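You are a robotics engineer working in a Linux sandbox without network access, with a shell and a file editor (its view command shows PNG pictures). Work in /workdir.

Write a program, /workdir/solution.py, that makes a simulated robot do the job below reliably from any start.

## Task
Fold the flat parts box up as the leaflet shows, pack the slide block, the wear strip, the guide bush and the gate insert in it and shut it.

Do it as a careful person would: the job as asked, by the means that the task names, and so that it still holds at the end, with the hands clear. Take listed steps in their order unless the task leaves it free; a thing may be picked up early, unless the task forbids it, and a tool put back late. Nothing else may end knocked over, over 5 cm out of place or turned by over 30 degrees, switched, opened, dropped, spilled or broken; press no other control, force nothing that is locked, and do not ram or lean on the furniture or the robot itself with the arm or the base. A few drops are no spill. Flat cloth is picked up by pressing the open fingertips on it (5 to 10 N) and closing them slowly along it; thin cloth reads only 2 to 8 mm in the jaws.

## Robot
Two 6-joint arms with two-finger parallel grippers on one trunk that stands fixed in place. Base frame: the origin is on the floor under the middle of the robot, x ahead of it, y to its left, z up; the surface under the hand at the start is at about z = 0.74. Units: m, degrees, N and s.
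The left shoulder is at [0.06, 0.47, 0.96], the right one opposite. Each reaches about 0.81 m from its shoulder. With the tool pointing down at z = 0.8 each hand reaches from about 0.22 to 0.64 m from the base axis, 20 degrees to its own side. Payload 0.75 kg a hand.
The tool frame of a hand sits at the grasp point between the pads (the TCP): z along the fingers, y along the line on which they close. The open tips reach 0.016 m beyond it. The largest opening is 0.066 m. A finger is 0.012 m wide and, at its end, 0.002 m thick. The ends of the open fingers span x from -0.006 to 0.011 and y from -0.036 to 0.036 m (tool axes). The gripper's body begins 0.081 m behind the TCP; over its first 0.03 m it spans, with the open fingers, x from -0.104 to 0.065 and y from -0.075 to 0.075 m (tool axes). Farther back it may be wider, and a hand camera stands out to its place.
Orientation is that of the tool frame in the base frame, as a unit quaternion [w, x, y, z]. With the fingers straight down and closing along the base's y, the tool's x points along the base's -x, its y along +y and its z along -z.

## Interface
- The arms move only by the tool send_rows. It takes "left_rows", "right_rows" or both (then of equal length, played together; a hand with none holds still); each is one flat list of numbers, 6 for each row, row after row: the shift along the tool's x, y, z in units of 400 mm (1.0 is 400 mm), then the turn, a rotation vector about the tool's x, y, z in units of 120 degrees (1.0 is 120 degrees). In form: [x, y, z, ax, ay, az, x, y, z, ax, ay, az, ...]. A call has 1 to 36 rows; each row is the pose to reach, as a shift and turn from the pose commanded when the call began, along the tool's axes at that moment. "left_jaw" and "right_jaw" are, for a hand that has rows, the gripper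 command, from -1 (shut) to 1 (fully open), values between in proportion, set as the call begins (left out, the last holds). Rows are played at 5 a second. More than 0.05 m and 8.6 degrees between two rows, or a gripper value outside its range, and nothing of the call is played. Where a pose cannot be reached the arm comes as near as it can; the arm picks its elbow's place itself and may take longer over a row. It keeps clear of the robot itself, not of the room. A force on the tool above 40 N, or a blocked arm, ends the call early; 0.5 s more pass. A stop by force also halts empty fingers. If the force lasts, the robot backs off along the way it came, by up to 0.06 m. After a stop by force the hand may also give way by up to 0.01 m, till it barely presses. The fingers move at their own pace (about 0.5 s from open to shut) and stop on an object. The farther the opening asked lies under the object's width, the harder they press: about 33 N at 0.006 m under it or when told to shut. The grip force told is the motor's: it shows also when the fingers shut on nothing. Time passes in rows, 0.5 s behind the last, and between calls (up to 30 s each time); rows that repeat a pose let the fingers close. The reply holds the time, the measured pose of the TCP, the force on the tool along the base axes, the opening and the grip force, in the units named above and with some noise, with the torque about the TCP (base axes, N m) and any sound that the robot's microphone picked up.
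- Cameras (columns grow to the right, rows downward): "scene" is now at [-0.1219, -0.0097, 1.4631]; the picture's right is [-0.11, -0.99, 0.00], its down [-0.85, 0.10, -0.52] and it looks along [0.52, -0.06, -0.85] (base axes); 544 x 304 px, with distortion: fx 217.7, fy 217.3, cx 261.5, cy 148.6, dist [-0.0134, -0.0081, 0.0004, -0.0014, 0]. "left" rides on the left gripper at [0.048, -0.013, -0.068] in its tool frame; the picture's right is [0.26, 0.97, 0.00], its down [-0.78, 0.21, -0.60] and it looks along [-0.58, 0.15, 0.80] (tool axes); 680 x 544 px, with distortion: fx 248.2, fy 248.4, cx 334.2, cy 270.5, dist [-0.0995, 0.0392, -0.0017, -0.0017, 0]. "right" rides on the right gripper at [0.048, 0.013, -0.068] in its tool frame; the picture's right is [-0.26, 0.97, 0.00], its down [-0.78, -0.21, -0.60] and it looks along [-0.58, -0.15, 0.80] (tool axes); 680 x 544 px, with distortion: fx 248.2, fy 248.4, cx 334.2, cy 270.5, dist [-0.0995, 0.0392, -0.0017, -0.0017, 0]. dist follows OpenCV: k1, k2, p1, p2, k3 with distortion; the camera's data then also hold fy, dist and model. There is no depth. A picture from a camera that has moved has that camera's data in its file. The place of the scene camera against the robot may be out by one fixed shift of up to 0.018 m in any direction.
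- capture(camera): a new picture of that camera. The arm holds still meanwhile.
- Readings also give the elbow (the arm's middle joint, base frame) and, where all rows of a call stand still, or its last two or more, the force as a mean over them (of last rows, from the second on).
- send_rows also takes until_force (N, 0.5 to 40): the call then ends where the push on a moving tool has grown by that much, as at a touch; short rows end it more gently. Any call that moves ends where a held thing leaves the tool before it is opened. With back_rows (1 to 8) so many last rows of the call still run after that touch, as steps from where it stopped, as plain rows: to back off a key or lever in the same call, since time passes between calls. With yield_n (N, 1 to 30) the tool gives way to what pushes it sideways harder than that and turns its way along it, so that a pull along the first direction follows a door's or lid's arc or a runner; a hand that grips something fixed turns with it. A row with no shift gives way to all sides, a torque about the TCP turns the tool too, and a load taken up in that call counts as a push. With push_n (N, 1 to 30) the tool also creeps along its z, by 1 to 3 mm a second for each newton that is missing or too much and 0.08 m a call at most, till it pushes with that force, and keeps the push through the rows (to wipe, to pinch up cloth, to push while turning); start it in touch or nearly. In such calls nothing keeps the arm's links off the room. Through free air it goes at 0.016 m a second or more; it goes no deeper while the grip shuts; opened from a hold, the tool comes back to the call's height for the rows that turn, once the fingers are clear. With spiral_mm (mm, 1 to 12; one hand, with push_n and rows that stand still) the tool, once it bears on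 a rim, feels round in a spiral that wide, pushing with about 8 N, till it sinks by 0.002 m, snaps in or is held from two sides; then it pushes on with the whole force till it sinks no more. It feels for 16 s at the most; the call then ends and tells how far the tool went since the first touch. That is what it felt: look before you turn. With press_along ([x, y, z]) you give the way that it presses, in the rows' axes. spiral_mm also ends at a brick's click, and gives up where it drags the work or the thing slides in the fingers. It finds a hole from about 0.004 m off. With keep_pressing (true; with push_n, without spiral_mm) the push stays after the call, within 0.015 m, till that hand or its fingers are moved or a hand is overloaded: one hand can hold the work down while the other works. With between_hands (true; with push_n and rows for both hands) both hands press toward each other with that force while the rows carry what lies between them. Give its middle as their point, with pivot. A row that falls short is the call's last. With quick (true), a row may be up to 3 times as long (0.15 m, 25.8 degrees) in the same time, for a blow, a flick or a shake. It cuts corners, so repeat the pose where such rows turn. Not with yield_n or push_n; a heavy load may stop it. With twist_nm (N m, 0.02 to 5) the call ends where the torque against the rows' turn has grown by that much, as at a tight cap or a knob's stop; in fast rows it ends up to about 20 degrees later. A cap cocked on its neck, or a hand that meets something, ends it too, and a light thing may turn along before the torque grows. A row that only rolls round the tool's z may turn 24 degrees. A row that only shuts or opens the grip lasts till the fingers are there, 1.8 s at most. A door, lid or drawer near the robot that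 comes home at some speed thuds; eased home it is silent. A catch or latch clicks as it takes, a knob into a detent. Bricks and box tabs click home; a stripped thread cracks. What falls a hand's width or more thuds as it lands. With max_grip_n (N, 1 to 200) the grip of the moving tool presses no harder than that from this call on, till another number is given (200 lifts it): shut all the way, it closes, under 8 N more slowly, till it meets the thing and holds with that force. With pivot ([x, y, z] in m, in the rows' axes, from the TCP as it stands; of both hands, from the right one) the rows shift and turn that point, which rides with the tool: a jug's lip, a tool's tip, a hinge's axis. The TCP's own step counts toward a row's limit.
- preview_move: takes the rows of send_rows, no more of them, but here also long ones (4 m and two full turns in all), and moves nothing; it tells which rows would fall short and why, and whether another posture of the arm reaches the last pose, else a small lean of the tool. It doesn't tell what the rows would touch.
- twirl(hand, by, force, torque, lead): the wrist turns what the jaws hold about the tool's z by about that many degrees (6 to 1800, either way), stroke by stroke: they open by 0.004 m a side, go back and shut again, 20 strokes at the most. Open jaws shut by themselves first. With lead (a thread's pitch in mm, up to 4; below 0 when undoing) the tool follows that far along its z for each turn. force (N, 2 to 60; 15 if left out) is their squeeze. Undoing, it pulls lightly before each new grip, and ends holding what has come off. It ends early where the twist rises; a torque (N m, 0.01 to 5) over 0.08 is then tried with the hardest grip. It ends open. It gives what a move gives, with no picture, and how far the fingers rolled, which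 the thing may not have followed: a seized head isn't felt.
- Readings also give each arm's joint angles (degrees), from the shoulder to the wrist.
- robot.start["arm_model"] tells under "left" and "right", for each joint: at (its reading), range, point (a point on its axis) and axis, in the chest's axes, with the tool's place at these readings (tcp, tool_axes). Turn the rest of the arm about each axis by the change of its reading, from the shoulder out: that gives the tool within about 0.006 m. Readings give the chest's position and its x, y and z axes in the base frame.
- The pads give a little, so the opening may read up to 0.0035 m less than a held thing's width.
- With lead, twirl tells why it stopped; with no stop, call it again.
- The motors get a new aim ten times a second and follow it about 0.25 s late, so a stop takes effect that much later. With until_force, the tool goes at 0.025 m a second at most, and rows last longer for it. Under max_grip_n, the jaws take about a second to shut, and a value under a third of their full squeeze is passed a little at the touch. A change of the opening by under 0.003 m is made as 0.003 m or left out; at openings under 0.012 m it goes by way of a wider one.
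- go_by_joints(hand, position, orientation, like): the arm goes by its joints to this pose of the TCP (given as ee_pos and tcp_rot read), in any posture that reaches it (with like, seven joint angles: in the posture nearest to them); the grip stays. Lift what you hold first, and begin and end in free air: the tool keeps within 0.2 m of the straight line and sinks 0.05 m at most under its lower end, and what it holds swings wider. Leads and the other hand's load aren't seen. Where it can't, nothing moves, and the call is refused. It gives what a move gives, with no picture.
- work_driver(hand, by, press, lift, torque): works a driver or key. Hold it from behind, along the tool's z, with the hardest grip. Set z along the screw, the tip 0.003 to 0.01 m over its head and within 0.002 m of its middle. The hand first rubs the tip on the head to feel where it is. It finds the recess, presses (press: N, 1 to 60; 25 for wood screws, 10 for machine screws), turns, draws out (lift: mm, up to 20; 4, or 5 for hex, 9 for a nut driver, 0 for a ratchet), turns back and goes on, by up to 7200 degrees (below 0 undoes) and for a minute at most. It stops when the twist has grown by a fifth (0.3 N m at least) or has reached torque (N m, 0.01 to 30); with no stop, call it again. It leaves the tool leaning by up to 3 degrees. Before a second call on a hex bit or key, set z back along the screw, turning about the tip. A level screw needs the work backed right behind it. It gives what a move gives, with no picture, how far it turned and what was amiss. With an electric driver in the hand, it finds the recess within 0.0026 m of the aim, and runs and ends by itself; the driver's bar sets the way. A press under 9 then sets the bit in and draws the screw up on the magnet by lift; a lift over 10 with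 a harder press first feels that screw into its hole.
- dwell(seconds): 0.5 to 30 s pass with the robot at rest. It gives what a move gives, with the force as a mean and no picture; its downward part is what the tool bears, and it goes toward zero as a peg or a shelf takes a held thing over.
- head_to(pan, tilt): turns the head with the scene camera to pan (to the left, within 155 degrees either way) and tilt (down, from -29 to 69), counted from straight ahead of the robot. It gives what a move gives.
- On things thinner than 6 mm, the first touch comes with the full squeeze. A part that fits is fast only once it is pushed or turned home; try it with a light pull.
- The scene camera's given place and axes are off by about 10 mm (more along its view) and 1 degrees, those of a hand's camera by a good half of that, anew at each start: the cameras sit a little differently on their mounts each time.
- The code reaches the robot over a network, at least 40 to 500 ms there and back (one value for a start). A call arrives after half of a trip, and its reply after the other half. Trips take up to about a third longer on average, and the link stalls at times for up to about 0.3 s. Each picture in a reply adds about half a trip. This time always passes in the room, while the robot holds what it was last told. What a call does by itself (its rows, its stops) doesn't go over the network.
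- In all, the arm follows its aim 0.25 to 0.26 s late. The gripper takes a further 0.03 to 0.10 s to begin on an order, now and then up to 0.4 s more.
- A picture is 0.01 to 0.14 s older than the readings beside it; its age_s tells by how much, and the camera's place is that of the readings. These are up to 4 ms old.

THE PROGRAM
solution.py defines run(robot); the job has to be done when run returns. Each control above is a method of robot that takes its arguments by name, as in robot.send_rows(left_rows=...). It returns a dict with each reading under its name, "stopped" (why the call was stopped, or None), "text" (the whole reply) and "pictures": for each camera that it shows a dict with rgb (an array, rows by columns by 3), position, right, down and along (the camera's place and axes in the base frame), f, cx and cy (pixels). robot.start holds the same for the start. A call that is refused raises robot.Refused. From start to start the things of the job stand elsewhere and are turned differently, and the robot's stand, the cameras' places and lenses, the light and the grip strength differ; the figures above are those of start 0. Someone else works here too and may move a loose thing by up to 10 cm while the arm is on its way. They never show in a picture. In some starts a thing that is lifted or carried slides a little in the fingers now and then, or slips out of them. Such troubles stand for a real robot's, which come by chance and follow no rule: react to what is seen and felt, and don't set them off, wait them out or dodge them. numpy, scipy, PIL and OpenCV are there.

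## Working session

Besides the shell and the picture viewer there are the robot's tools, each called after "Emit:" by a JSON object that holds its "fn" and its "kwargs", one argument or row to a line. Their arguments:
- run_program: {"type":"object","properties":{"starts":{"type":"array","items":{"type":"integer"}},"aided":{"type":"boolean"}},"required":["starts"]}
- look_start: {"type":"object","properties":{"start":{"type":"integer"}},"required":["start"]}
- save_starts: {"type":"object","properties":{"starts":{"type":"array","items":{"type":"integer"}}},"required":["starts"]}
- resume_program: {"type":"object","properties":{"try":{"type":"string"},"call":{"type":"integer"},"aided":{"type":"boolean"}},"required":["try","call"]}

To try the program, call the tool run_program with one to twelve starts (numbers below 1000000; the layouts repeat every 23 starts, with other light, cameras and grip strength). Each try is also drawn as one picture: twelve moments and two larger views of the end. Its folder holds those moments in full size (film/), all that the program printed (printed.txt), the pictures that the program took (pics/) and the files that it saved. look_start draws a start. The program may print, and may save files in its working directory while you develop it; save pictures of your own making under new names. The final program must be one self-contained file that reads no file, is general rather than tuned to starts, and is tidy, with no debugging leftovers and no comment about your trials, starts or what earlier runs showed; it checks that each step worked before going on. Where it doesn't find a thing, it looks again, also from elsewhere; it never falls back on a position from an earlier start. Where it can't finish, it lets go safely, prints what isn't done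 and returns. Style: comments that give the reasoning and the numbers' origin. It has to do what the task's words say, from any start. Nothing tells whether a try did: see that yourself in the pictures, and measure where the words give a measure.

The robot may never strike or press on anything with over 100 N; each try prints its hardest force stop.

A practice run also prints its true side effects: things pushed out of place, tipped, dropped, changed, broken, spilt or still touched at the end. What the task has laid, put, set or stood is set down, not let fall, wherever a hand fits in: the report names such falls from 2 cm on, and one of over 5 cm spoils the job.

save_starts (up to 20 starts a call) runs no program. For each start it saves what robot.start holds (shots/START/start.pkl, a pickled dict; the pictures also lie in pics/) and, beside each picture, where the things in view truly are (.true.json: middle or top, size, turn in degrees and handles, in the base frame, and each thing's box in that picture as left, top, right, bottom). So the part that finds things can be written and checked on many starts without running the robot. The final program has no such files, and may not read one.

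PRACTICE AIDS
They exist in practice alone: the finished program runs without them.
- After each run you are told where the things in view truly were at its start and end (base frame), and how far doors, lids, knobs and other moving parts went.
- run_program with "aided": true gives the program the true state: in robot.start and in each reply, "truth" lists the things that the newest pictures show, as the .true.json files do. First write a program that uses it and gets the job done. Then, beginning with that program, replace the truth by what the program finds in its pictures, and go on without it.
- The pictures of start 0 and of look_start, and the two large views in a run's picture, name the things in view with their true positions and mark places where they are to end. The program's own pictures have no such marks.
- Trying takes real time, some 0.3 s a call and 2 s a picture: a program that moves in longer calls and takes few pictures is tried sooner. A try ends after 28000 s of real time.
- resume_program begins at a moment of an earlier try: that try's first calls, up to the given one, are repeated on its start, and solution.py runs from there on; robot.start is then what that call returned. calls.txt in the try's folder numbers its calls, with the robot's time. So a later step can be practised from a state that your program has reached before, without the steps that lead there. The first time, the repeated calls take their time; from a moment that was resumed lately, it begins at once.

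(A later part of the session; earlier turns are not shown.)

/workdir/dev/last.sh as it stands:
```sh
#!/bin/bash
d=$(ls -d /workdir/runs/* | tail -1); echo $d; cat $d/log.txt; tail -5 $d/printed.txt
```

```bash
cd /workdir; dev/last.sh | head -70
```

```text
/workdir/runs/032_start0
shift by left side 31.376826352838243
seen [396.6 -243.5 y-97.6] RS=74 LS=75 RBE=84 LBE=84 RFE=84 LFE=84 fit 0.96 | true [402 -246 742 y-98 t0] LS=74 LFE=84 LBE=83 RFE=83 RBE=84 RS=72
  ck 206
   grip width 2.1 [2.2 1.6 7.4] [-2.3  1.7 -0.7]
seen [374.4 -267.3 y-149.2] RS=74 LS=75 RBE=84 LBE=83 RFE=84 LFE=84 fit 0.96 | true [380 -268 742 y-149 t0] LS=74 LBE=83 LFE=84 RFE=83 RBE=84 RS=72
  ck 218
seen [370.9 -266.0 y-149.3] RS=74 LS=75 RBE=84 LBE=83 RFE=85 LFE=85 fit 0.82 | true [380 -268 742 y-149 t0] LFE=84 RFE=83 LS=74 RS=72 LBE=83 RBE=84
  ck 221
      squeezed (span 62.5) A (-11.6 2.2) B (49.9 -0.8) w 61.6 g 8.2 [-1.7 13.3 19. ] 
      tilted A (-25.3 2.5) B (34.4 10.1) w 60.2 g 7.7 [-2.5  8.6 15.6] 
      tilted A (-31.4 2.9) B (17.4 33.0) w 57.4 g 8.5 [-3.2  6.5 29.3] 
      squeezed (span 60.5) A (-11.6 2.5) B (48.8 -0.2) w 60.5 g 8.6 [ 1.   8.9 16.7] 
      tilted A (-19.5 3.4) B (23.1 36.9) w 54.2 g 5.4 [-4.9  4.1 20.7] 
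   pump stop None [-4.9  4.1 20.7]
seen [402.2 -283.5 y-140.6] RS=74 LS=76 WT=11 IW=9 RBE=84 LBE=83 RFE=85 LFE=85 fit 0.90 | true [411 -286 742 y-141 t0] IW=17 WT=4 LFE=84 RFE=83 LS=74 RS=72 LBE=83 RBE=83
  CHEAT [402.2 -283.5 y-140.5] RS=74 LS=75 WT=4 IW=17 RBE=83 LBE=83 RFE=84 LFE=84 fit 0.88
  ck 234
ease 27.239052485618355
   grip width 6.6 [-0.2  2.6  6.7] [-1.8  1.   0.1]
   risen width 2.4 [ 2.9  5.7 -1.3] [-5.3  3.5 -3. ] [391.8 -270.8 y-140.5] RS=74 LS=75 WT=24 IW=24 RBE=83 LBE=83 RFE=84 LFE=84
[410 -284 742 y-141 t0] IW=34 WT=9 LFE=84 RFE=83 LS=74 RS=72 LBE=83 RBE=83
[404 -276 742 y-140 t0] IW=138 WT=6 LFE=84 RFE=83 LS=74 RS=72 LBE=83 RBE=83 [-1.8 -3.  12.1] [-7.   7.1  0.3]
[406 -283 752 y-139 t5] IW=102 WT=9 FW=4 LFE=84 RFE=83 LS=74 RS=72 LBE=83 RBE=83 BW=2 [ 8.8  3.9 -4.8] [1.1 1.9 2.7]
[431 -315 759 y-139 t9] IW=118 FW=6 WT=10 LFE=84 RFE=83 LS=74 RS=72 LBE=83 RBE=83 BW=5 [-7.8 -1.7  3.1] [0.9 5.4 4.8]
[409 -285 754 y-140 t6] IW=94 WT=8 FW=4 LFE=84 RFE=83 LS=74 RS=72 LBE=83 RBE=83 BW=4 [ 8.9  4.7 -4.4] [-0.7  0.5 -0.3]
seen [402.3 -283.1 y-140.0] RS=74 LS=75 FW=2 WT=36 IW=39 RBE=83 LBE=83 RFE=83 LFE=84 fit 0.88 | true [410 -285 741 y-140 t0] IW=72 LFE=84 RFE=83 WT=5 LS=74 RS=72 LBE=83 RBE=83
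  CHEAT [402.2 -283.8 y-140.0] RS=72 LS=75 WT=5 IW=71 RBE=83 LBE=83 RFE=83 LFE=83 fit 0.89
  ck 255
shift by left side 30.11289812253293
seen [403.8 -283.4 y-140.2] RS=73 LS=74 WT=4 IW=71 RBE=83 LBE=83 RFE=83 LFE=84 fit 0.93 | true [410 -285 741 y-140 t0] LS=74 LFE=84 LBE=83 IW=72 WT=5 RFE=83 RBE=83 RS=72
  ck 258
   grip width 2.1 [-3.2 -1.4  7.7] [2.3 2.6 1.2]
seen [350.4 -200.5 y-95.7] RS=73 LS=75 WT=4 IW=70 RBE=83 LBE=83 RFE=83 LFE=84 fit 0.96 | true [357 -203 742 y-96 t0] LS=74 LFE=84 LBE=83 IW=72 WT=5 RFE=83 RBE=83 RS=72
  ck 268
CHECKPOINT hem 268 t=407
```

```bash
cd /workdir; ls; wc -l src/* dev/*
```

```text
dev
pics
runs
shots
solution.py
src
start0
   82 src/a_head.py
  122 src/b_box.py
  108 src/c_view.py
  230 src/d_arm.py
  162 src/e_see.py
   73 src/f_survey.py
   73 src/g_follow.py
  173 src/h_fold.py
   41 dev/armfit.py
   39 dev/base0.py
    5 dev/build.sh
   77 dev/dbg.py
   28 dev/fit0.py
   45 dev/kin.py
    2 dev/last.sh
   15 dev/load.py
   15 dev/mont.py
  109 dev/old_fold.py
   14 dev/ortho.py
   14 dev/util0.py
 1427 total
```

```bash
cd /workdir; cat src/a_head.py src/b_box.py src/c_view.py src/d_arm.py
```

```text
import numpy as np
import cv2
from scipy.ndimage import map_coordinates
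from scipy.spatial.transform import Rotation

MM = 0.001
DEG = np.pi / 180
X, Y, Z = np.eye(3)
TABLE = 0.74


class GiveUp(Exception):
    """A step cannot be finished; the text says which."""


# ---------------------------------------------------------------- rigid motions
def unit(v):
    v = np.asarray(v, float)
    return v / np.linalg.norm(v)


def turn(rotvec):
    """Rotation matrix of a rotation vector (Rodrigues)."""
    x, y, z = rotvec
    a = (x * x + y * y + z * z) ** 0.5
    if a < 1e-12:
        return np.eye(3)
    K = np.array([[0, -z, y], [z, 0, -x], [-y, x, 0]]) / a
    return np.eye(3) + np.sin(a) * K + (1 - np.cos(a)) * K @ K


def rotvec_of(R):
    return Rotation.from_matrix(R).as_rotvec()


def pose(R=None, p=(0, 0, 0)):
    T = np.eye(4)
    T[:3, :3] = np.eye(3) if R is None else R
    T[:3, 3] = p
    return T


def inverse(T):
    return pose(T[:3, :3].T, -T[:3, :3].T @ T[:3, 3])


def carry(T, points):
    return np.asarray(points, float) @ T[:3, :3].T + T[:3, 3]


def nudge(v):
    """Pose of a small shift v[:3] and turn v[3:]."""
    return pose(turn(v[3:]), v[:3])


def about(point, rotvec):
    """Turn about an axis through a point."""
    R = turn(rotvec)
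    return pose(R, point - R @ point)


def axes(z, y):
    """Tool axes with the fingers along z, closing as nearly along y as that allows."""
    z = unit(z)
    y = unit(y - z * np.dot(y, z))
    return np.column_stack([np.cross(y, z), y, z])


def wrap(angle):
    return (angle + np.pi) % (2 * np.pi) - np.pi


def least_squares(residuals, x, steps=4, h=1e-5):
    """Gauss-Newton; returns the solution and its covariance."""
    x = np.array(x, float)
    for _ in range(steps):
        r = residuals(x)
        J = np.column_stack([(residuals(x + h * e) - r) / h for e in np.eye(len(x))])
        covariance = np.linalg.inv(J.T @ J)
        x -= covariance @ J.T @ r
    return x, covariance


# ---------------------------------------------------------------- the box
# Box axes: origin on the table under the floor's middle, X to the box's right, Y toward the
# lid. The die-cut outline (mm) was measured on rectified pictures of the flat blank.
CARD = 2.8 * MM


def both_sides(points):
    """Whole outline from its right half."""
    return points + [(-x, y) for x, y in points[::-1]]


# name: parent, direction away from the crease, the crease's distance along it, convex pieces
PANELS = {
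    "floor": (None, None, 0, [both_sides([(91.4, -71.4), (91.4, 71.4)])]),
    "front": ("floor", -Y, 71.4, [both_sides([(91.8, -120.4), (91.8, -71.4)])]),
    "top": ("front", -Y, 120.4, [both_sides([(87.7, -127.4), (87.7, -120.4)])]),
    "inner": ("top", -Y, 127.4, [both_sides([(84.6, -172.5), (87.7, -127.4)])] + [
        [(s * 34, -175.4), (s * 66, -175.4), (s * 68, -172.5), (s * 32, -172.5)] for s in (1, -1)]),
    "back": ("floor", Y, 71.4, [both_sides([(91.4, 71.4), (91.4, 120.4)])]),
    "lid": ("back", Y, 120.4, [both_sides([(87, 120.4), (87, 253.2)])]),
    "flap": ("lid", Y, 253.2, [both_sides([(81, 253.2), (71, 294)])]),
}
SIDES = {"right": 1, "left": -1}
for _name, _s in SIDES.items():
    for _panel, _parent, _out, _crease, _outline in (
        ("side", "floor", _s * X, 91.4, [(91.4, -68.1), (140.7, -68.1), (140.7, 68.1), (91.4, 68.1)]),
        ("front ear", _name + " side", -Y, 68,
         [(94.5, -127.2), (128.6, -127.2), (138.8, -107), (138.8, -68), (94.5, -68)]),
        ("back ear", _name + " side", Y, 68,
         [(94.5, 68), (138.8, 68), (138.8, 104.4), (128.8, 124), (94.5, 124)]),
        ("wing", "lid", _s * X, 87,
         [(87, 126), (96, 128.4), (106.4, 136.6), (117.3, 151.3), (127.8, 171), (127.8, 230.3), (87, 246.7)]),
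    ):
        PANELS[f"{_name} {_panel}"] = (_parent, _out, _crease, [[(_s * x, y) for x, y in _outline]])
CREASES = list(PANELS)[1:]
SLOTS = [[(s * 31.8, -66.8), (s * 68.3, -66.8), (s * 68.3, -62.3), (s * 31.8, -62.3)] for s in (1, -1)]


def crease_line(name):
    """A point on a crease and its axis in the flat blank; a positive turn folds inward."""
    _, out, distance, _ = PANELS[name]
    return out * distance * MM + Z * CARD / 2, np.cross(out, Z)


class Box:
    """Where the box stands and how far each crease is folded (radians)."""

    def __init__(self, x, y, yaw, folds=None):
        self.x, self.y, self.yaw = x, y, yaw
        self.folds = dict.fromkeys(CREASES, 0.0)
        self.folds.update(folds or {})

    def changed(self, folds=None, shift=(0, 0, 0)):
        return Box(self.x + shift[0], self.y + shift[1], self.yaw + shift[2], {**self.folds, **(folds or {})})

    @property
    def frame(self):
        return pose(turn(Z * self.yaw), (self.x, self.y, TABLE))

    def panel_poses(self):
        """For each panel, the motion that takes flat-blank coordinates to the base frame."""
        poses = {"floor": self.frame}
        for name in CREASES:
            point, axis = crease_line(name)
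            poses[name] = poses[PANELS[name][0]] @ about(point, axis * self.folds[name])
        return poses


def anticlockwise(outline):
    P = np.array(outline, float) * MM
    Q = np.roll(P, -1, 0)
    return P if np.sum(P[:, 0] * Q[:, 1] - P[:, 1] * Q[:, 0]) > 0 else P[::-1]


def prism(outline):
    """Planes n.p <= d of a convex piece of card; the first is its white face, the second its brown one."""
    P = anticlockwise(outline)
    E = np.roll(P, -1, 0) - P
    N = np.column_stack([E[:, 1], -E[:, 0], 0 * E[:, 0]]) / np.linalg.norm(E, axis=1)[:, None]
    return np.vstack([Z, -Z, N]), np.r_[CARD, 0, np.sum(N[:, :2] * P, 1)]


def rim_points(outlines, spacing=4 * MM):
    """Points on both rims of the cut edges, with the edge's direction."""
    points, directions = [], []
    for outline in outlines:
        P = anticlockwise(outline)
        for a, b in zip(P, np.roll(P, -1, 0)):
            n = max(1, int(np.linalg.norm(b - a) / spacing))
            for z in (CARD, 0):
                points += [np.r_[a + (b - a) * (k + 0.5) / n, z] for k in range(n)]
                directions += [np.r_[unit(b - a), 0]] * n
    return np.array(points), np.array(directions)


PRISMS = [(name, *prism(piece)) for name in PANELS for piece in PANELS[name][3]]
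RIMS = {name: rim_points(PANELS[name][3] + (SLOTS if name == "floor" else [])) for name in PANELS}
NOTHING, WHITE, BROWN, CUT = range(4)


def cast_rays(poses, origin, rays):
    """What each ray from the origin meets first on the box, and how far away."""
    kind = np.full(len(rays), NOTHING)
    depth = np.full(len(rays), np.inf)
    for name, normals, offsets in PRISMS:
        T = poses[name]
        o, d = T[:3, :3].T @ (origin - T[:3, 3]), rays @ T[:3, :3]
        rate = d @ normals.T
        rate[np.abs(rate) < 1e-9] = 1e-9
        t = (offsets - normals @ o) / rate
        entries = np.where(rate < 0, t, -np.inf)
        entry, leave = entries.max(1), np.where(rate > 0, t, np.inf).min(1)
        hit = (entry < leave) & (entry > 0) & (entry < depth)
        face = np.minimum(entries.argmax(1), 2) + 1
        if name == "floor":
            at = (o + d * np.where(hit, entry, 0)[:, None]) / MM
            (x0, y0), _, (x1, y1), _ = SLOTS[0]
            face[(np.abs(at[:, 0]) > x0) & (np.abs(at[:, 0]) < x1) & (at[:, 1] > y0) & (at[:, 1] < y1)] = CUT
        kind[hit], depth[hit] = face[hit], entry[hit]
    return kind, depth


# ---------------------------------------------------------------- pictures
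class View:
    """One picture with its lens and its camera's pose (x right, y down, z along)."""

    def __init__(self, picture):
        self.rgb = np.asarray(picture["rgb"])
        self.focal = np.array([picture["f"], picture.get("fy", picture["f"])])
        self.centre = np.array([picture["cx"], picture["cy"]])
        self.dist = np.array(picture.get("dist", np.zeros(5)), float)
        R = np.column_stack([picture["right"], picture["down"], picture["along"]])
        self.camera = pose(Rotation.from_matrix(R).as_matrix(), picture["position"])
        smooth = cv2.GaussianBlur(self.rgb.astype(np.float32), (0, 0), 0.7)
        # The card's white face is twice as bright in blue as the wood, its own brown back or its
        # cut edge, whatever the colour cast; so the blue channel carries its outline.
        self.blue = smooth[..., 2]
        self.log_blue = {width: cv2.GaussianBlur(np.log(self.blue + 10), (0, 0), width / 2) for width in (2, 4)}
        # The robot is black: wide dark patches hide the scene and their borders are no card edges.
        brightness = smooth.max(2)
        dark = (brightness < 0.36 * np.percentile(brightness, 92)).astype(np.uint8)
        dark = cv2.morphologyEx(dark, cv2.MORPH_OPEN, np.ones((9, 9), np.uint8))
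        self.hidden = cv2.dilate(dark, np.ones((7, 7), np.uint8)) > 0

    def distort(self, xy):
        k1, k2, p1, p2, k3 = self.dist
        x, y = xy[..., 0], xy[..., 1]
        r2 = x * x + y * y
        gain = 1 + r2 * (k1 + r2 * (k2 + r2 * k3))
        return np.stack([x * gain + 2 * p1 * x * y + p2 * (r2 + 2 * x * x),
                         y * gain + 2 * p2 * x * y + p1 * (r2 + 2 * y * y)], -1)

    def project(self, points, camera=None):
        """Pixels of base-frame points; points behind the camera land far outside the picture."""
        camera = self.camera if camera is None else camera
        c = (np.asarray(points, float) - camera[:3, 3]) @ camera[:3, :3]
        xy = np.clip(c[..., :2] / np.maximum(c[..., 2:], 1e-4), -4, 4)
        return np.where(c[..., 2:] > 1e-4, self.distort(xy) * self.focal + self.centre, -1e4)

    def rays(self, pixels, camera=None):
        camera = self.camera if camera is None else camera
        aim = (np.asarray(pixels, float) - self.centre) / self.focal
        xy = aim.copy()
        for _ in range(25):
            xy += 0.6 * (aim - self.distort(xy))
        d = np.concatenate([xy, np.ones_like(xy[..., :1])], -1)
        return d / np.linalg.norm(d, axis=-1, keepdims=True) @ camera[:3, :3].T

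    def shows(self, pixels, border=3):
        """Which pixels lie in the picture and are not covered by the robot."""
        h, w = self.hidden.shape
        u, v = pixels[..., 0], pixels[..., 1]
        inside = (u >= border) & (v >= border) & (u < w - 1 - border) & (v < h - 1 - border)
        return inside & ~self.hidden[np.clip(v + 0.5, 0, h - 1).astype(int), np.clip(u + 0.5, 0, w - 1).astype(int)]

    def sample(self, image, pixels):
        return map_coordinates(image, [pixels[..., 1], pixels[..., 0]], order=1, mode="nearest")


class Outline:
    """The borders of the white face that a view should show for a supposed box."""

    def __init__(self, view, box, camera=None, panels=PANELS):
        self.view = view
        camera = view.camera if camera is None else camera
        poses = box.panel_poses()
        self.panel = np.concatenate([[list(PANELS).index(name)] * len(RIMS[name][0]) for name in panels])
        self.local = np.vstack([RIMS[name][0] for name in panels])
        self.points = points = np.vstack([carry(poses[name], RIMS[name][0]) for name in panels])
        along = np.vstack([RIMS[name][1] @ poses[name][:3, :3].T for name in panels])
        self.pixels = view.project(points, camera)
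        tangent = view.project(points + along * 0.2 * MM, camera) - self.pixels
        self.normals = tangent[:, ::-1] * [1, -1] / (np.linalg.norm(tangent, axis=1)[:, None] + 1e-9)
        self.range = np.linalg.norm(points - camera[:3, 3], axis=1)
        self.keep(view.shows(self.pixels))
        beside = np.vstack([self.pixels - 0.4 * self.normals, self.pixels + 0.4 * self.normals])
        kind, depth = cast_rays(poses, camera[:3, 3], view.rays(beside, camera))
        kind, depth = kind.reshape(2, -1), depth.reshape(2, -1)
        self.normals[kind[1] == WHITE] *= -1
        self.keep(((kind[0] == WHITE) != (kind[1] == WHITE)) & (depth.min(0) > self.range - 3 * MM))

    def keep(self, chosen):
        for field in ("panel", "local", "points", "pixels", "normals", "range"):
            setattr(self, field, getattr(self, field)[chosen])

    def predicted(self, poses, camera):
        T = np.array([poses[name] for name in PANELS])[self.panel]
        return self.view.project(np.einsum("nij,nj->ni", T[:, :3, :3], self.local) + T[:, :3, 3], camera)

    def snap(self, reach):
        """Move each point along its normal to the best bright-to-dark step within reach pixels."""
        steps = np.arange(-reach - 1.5, reach + 1.6, 0.5)
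        lines = self.pixels[:, None] + steps[:, None] * self.normals[:, None]
        aside = (self.normals[:, ::-1] * [1, -1])[:, None]
        level = sum(self.view.sample(self.view.blue, lines + k * aside) for k in (-1, 0, 1)) / 3
        drop = level[:, :-4] - level[:, 4:]
        contrast = drop / (level[:, :-4] + 10)
        merit = drop * np.exp(-0.5 * (steps[2:-2] / (reach + 1)) ** 2) * self.view.shows(lines[:, 2:-2], 1)
        peak = (drop[:, 1:-1] >= drop[:, :-2]) & (drop[:, 1:-1] >= drop[:, 2:])
        best = np.where(peak, merit[:, 1:-1], -1).argmax(1) + 1
        rows = np.arange(len(best))
        a, b, c = (drop[rows, best + k] for k in (-1, 0, 1))
        self.offset = steps[best + 2] + 0.25 * np.clip((a - c) / np.minimum(a - 2 * b + c, -1e-6), -1, 1)
        self.found = (contrast[rows, best] > 0.09) & (merit[rows, best] > 0) & peak[rows, best - 1]
        self.targets = self.pixels + self.offset[:, None] * self.normals

    def misfit(self, poses, camera):
        return np.sum((self.predicted(poses, camera) - self.targets) * self.normals, 1) * self.found

# ---------------------------------------------------------------- the arms
# Link sizes and joint ranges follow from robot.start["arm_model"].
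UPPER_ARM, ELBOW_SET, FOREARM, HAND = 0.3059, 11.31 * DEG, 0.300, 0.1997
RANGES = np.radians([[-175, 175], [-104, 70], [2, 178], [-175, 175], [-105, 126], [-175, 175]])
# Friction leaves each joint this far short of its aim, and gravity pulls it this far beyond it
# for each metre that the hand stands out from it (aim against reading, over free moves).
DEAD_BAND = np.radians([0.1, 0.75, 0.35, 0.17, 0.25, 0.17])
SAG = np.radians([0, 2.5, 1.7, 1.0, 1.0, 0])
# The servos' stiffness (N m a radian), from the readings while pressing on the table.
STIFFNESS = np.array([43, 265, 227, 10.4, 37, 10.4])
OPEN = 66 * MM
LONGEST_ROW = (45 * MM, 8 * DEG)
# Middle of a fingertip's end in tool axes, the jaws shut; the end is 10 mm wide.
TIP = np.array([3.2, 0, 16]) * MM


def finger(side, opening=OPEN):
    """End of the inner face of the finger on the tool's +y (1) or -y (-1) side."""
    return TIP + Y * side * opening / 2


def placed(point, R, at=TIP):
    """Tool pose with axes R that brings the tool point `at` to a point."""
    return pose(R, point - R @ at)


class Push:
    """A tool pose in which the tool point `at` also presses with a force (N, base axes)."""

    def __init__(self, T, force=(0, 0, 0), at=TIP):
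        self.T, self.force, self.at = T, np.asarray(force, float), at


def between(A, B, share):
    return pose(A[:3, :3] @ turn(share * rotvec_of(A[:3, :3].T @ B[:3, :3])), A[:3, 3] + share * (B[:3, 3] - A[:3, 3]))


def apart(A, B):
    return np.linalg.norm(A[:3, 3] - B[:3, 3]), np.linalg.norm(rotvec_of(A[:3, :3].T @ B[:3, :3]))


def line(A, B, step=10 * MM):
    """Poses from just after A to B, a step (or 0.6 degrees for each of its mm) apart."""
    shift, angle = apart(A, B)
    n = int(max(shift / step, angle / min(7 * DEG, step * 10)) + 0.999) or 1
    return [between(A, B, k / n) for k in range(1, n + 1)]


class Arm:
    """One arm: its kinematics, what calibration found, and what it was last told."""

    def __init__(self, name):
        self.name = name
        self.side = 1 if name == "left" else -1
        self.shoulder = np.array([0.06, 0.47 * self.side, 0.96])
        g = self.side
        view = np.column_stack([[0.256 * g, 0.9667, 0], [-0.7757, 0.2055 * g, -0.5968], [-0.577, 0.1526 * g, 0.8024]])
        self.mount = pose(Rotation.from_matrix(view).as_matrix(), [0.0475, -0.0127 * g, -0.0673])
        self.zero_errors = np.zeros(6)   # true joint angles less their readings
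        self.mount_error = np.zeros(6)
        self.lead = np.zeros(6)          # how far the aim is set ahead, against friction
        self.trim = np.zeros(6)
        self.told = self.goal = self.aim = self.aim_joints = self.joints = self.read_pose = self.force = self.width = None

    def forward(self, q):
        g = -self.side
        R = turn(Z * g * q[0])
        elbow = self.shoulder + R @ turn(Y * (q[1] + ELBOW_SET)) @ Z * UPPER_ARM
        R = R @ turn(Y * (q[1] + q[2]))
        wrist = elbow + R[:, 2] * FOREARM
        R = R @ turn(Z * g * q[3]) @ turn(Y * q[4]) @ turn(Z * g * q[5])
        return pose(R, wrist + R[:, 2] * HAND)

    def jacobian(self, q, at):
        """Shift of a tool point (rows 0 to 2) and turn of the tool (3 to 5) for each joint."""
        T = self.forward(q)
        moved = [self.forward(q + 1e-4 * e) for e in np.eye(6)]
        return np.column_stack([np.r_[carry(M, at) - carry(T, at), rotvec_of(M[:3, :3] @ T[:3, :3].T)] for M in moved]) / 1e-4

    def solve(self, T):
        """True joint angles for a tool pose, elbow up and wrist bent down; None if out of reach."""
        g = -self.side
        w = T[:3, 3] - T[:3, 2] * HAND - self.shoulder
        d = np.linalg.norm(w)
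        if not 0.1 < d < UPPER_ARM + FOREARM - 0.2 * MM:
            return None
        heading, pitch = np.arctan2(w[1], w[0]), np.arctan2(np.hypot(w[0], w[1]), w[2])
        q2 = pitch - np.arccos((UPPER_ARM ** 2 + d * d - FOREARM ** 2) / (2 * UPPER_ARM * d)) - ELBOW_SET
        q3 = pitch + np.arccos((FOREARM ** 2 + d * d - UPPER_ARM ** 2) / (2 * FOREARM * d)) - q2
        M = (turn(Z * heading) @ turn(Y * (q2 + q3))).T @ T[:3, :3]
        return np.array([g * heading, q2, q3, g * np.arctan2(M[1, 2], M[0, 2]), np.arccos(np.clip(M[2, 2], -1, 1)),
                         g * np.arctan2(M[2, 1], -M[2, 0])])

    def ease(self, T):
        """How far (radians) a pose keeps from the joints' stops and from the stretched elbow and wrist."""
        q = self.solve(T)
        if q is None:
            return -1.0
        q = q - self.zero_errors
        return min((q - RANGES[:, 0]).min(), (RANGES[:, 1] - q).min(), q[2] - 22 * DEG, q[4] - 8 * DEG)

    def read(self, reply):
        w, x, y, z = reply[self.name + "_tcp_rot"]
        self.read_pose = pose(Rotation.from_quat([x, y, z, w]).as_matrix(), reply[self.name + "_ee_pos"])
        self.joints = np.radians(np.delete(reply[self.name + "_joint angles"], 2))
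        self.force = np.array(reply.get(self.name + "_mean force", reply[self.name + "_force"]))
        self.width = reply[self.name + "_width"]

    def corrected(self, joints, read_pose, zero_errors):
        return self.forward(joints + zero_errors) @ inverse(self.forward(joints)) @ read_pose

    @property
    def tool(self):
        """Where the tool truly is."""
        return self.corrected(self.joints, self.read_pose, self.zero_errors)

    @property
    def camera(self):
        return self.tool @ self.mount @ nudge(self.mount_error)

    def order_for(self, goal):
        """The pose to ask for so that the tool, coming from its last aim, truly gets to a pose or Push."""
        self.goal = goal if isinstance(goal, Push) else Push(goal)
        T = self.goal.T
        q = self.solve(T)
        if q is None:
            raise GiveUp(f"the {self.name} hand cannot reach {np.round(T[:3, 3], 3)}")
        if self.aim_joints is not None:
            self.lead = np.clip(self.lead + 4 * (q - self.aim_joints), -DEAD_BAND, DEAD_BAND)
        self.aim, self.aim_joints = T, q
        levers = -self.jacobian(q, -0.09 * Z)[2]
        strain = self.goal.force @ self.jacobian(q, self.goal.at)[:3] / STIFFNESS
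        # Pressing down takes the arm's weight off its joints, and with it part of their friction.
        lead = self.lead * np.clip(1 + self.goal.force[2] / 40, 0.5, 1)
        return self.forward(q - self.zero_errors - SAG * levers + strain + lead + self.trim)

    def correct(self, at):
        """Shift the joints' aims by what the readings still lack; a degree counts as a millimetre."""
        tool = self.tool
        weights = np.r_[[1 / MM] * 3, [1 / DEG] * 3]
        J = self.jacobian(self.aim_joints, at) * weights[:, None]
        miss = np.r_[carry(self.aim, at) - carry(tool, at), rotvec_of(self.aim[:3, :3] @ tool[:3, :3].T)] * weights
        lack = np.linalg.solve(J.T @ J + np.eye(6) / DEG ** 2, J.T @ miss)
        off = np.abs(lack) * np.linalg.norm(J, axis=0) > 0.4
        pulling = self.lead * np.sign(lack) > 0.5 * DEAD_BAND
        self.trim = np.clip(self.trim + lack * (off & pulling), -1.5 * DEG, 1.5 * DEG)
        self.lead = np.where(off & ~pulling, DEAD_BAND * np.sign(lack), self.lead)


class Hands:
    """Sends the moves of both arms and keeps their readings."""

    def __init__(self, robot):
        self.robot = robot
        self.left, self.right = self.arms = Arm("left"), Arm("right")
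        self.take(robot.start)
        for arm in self.arms:
            self.restart(arm)

    def take(self, reply):
        self.reply = reply
        for arm in self.arms:
            arm.read(reply)

    def restart(self, arm):
        """After a stop the robot counts rows from where the hand stands."""
        arm.told, arm.aim, arm.aim_joints = arm.read_pose, arm.tool, arm.joints + arm.zero_errors
        arm.goal, arm.lead, arm.trim = Push(arm.aim), np.zeros(6), np.zeros(6)

    def go(self, arm, T):
        """Travel through free air, by the joints."""
        arm.trim = np.zeros(6)
        order = arm.order_for(T)
        x, y, z, w = Rotation.from_matrix(order[:3, :3]).as_quat()
        self.take(self.robot.go_by_joints(hand=arm.name, position=order[:3, 3].tolist(), orientation=[w, x, y, z],
                                          like=np.insert(np.degrees(arm.aim_joints), 2, 0).tolist()))
        arm.told = order
        if self.reply["stopped"]:
            self.restart(arm)
            raise GiveUp(f"the {arm.name} arm was stopped on its way: {self.reply['stopped']}")

    def play(self, paths, jaws=None, **options):
        """Play tool poses (one list for each arm that moves) at five a second; False if stopped."""
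        orders = [{arm: arm.told for arm in paths}]
        for k in range(max(len(path) for path in paths.values())):
            last, new = orders[-1], {arm: arm.order_for(path[min(k, len(path) - 1)]) for arm, path in paths.items()}
            n = 1 + int(max(max(np.divide(apart(last[arm], new[arm]), LONGEST_ROW)) for arm in paths))
            orders += [{arm: between(last[arm], new[arm], (i + 1) / n) for arm in paths} for i in range(n)]
        for first in range(1, len(orders), 36):
            call = dict(options)
            for arm in paths:
                steps = [inverse(arm.told) @ order[arm] for order in orders[first:first + 36]]
                arm.told = arm.told @ steps[-1]
                call[arm.name + "_rows"] = [float(r) for T in steps for r in (*T[:3, 3] / 0.4, *rotvec_of(T[:3, :3]) / (120 * DEG))]
                if jaws and arm in jaws and first == 1:
                    call[arm.name + "_jaw"] = float(np.clip(2 * jaws[arm] / OPEN - 1, -1, 1))
            self.take(self.robot.send_rows(**call))
            if self.reply["stopped"] or "out of reach" in self.reply["text"]:
                log('   STOP', self.reply['text'][:200])  #DBG
                for arm in paths:
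                    self.restart(arm)
                return False
        return True

    def move(self, arm, *poses, step=10 * MM, jaw=None, **options):
        """Straight lines through the poses."""
        path = [arm.aim]
        for T in poses:
            path += line(path[-1], T, step)
        return self.play({arm: path[1:]}, None if jaw is None else {arm: jaw}, **options)

    def set_jaws(self, arm, opening, **options):
        self.play({arm: [arm.goal]}, {arm: opening}, **options)

    def lag(self, arm, at=TIP):
        """From where a tool point is to where it was sent."""
        return carry(arm.aim, at) - carry(arm.tool, at)

    def settle(self, arm, at=TIP, within=1.2 * MM):
        """In free air: work off what friction has left of the last move."""
        for _ in range(4):
            if np.linalg.norm(self.lag(arm, at)) < within:
                break
            arm.correct(at)
            self.play({arm: [arm.aim]})

    def look(self, arm):
        view = View(self.robot.capture(camera=arm.name)["pictures"][arm.name])
        view.camera = arm.camera
        return view
```

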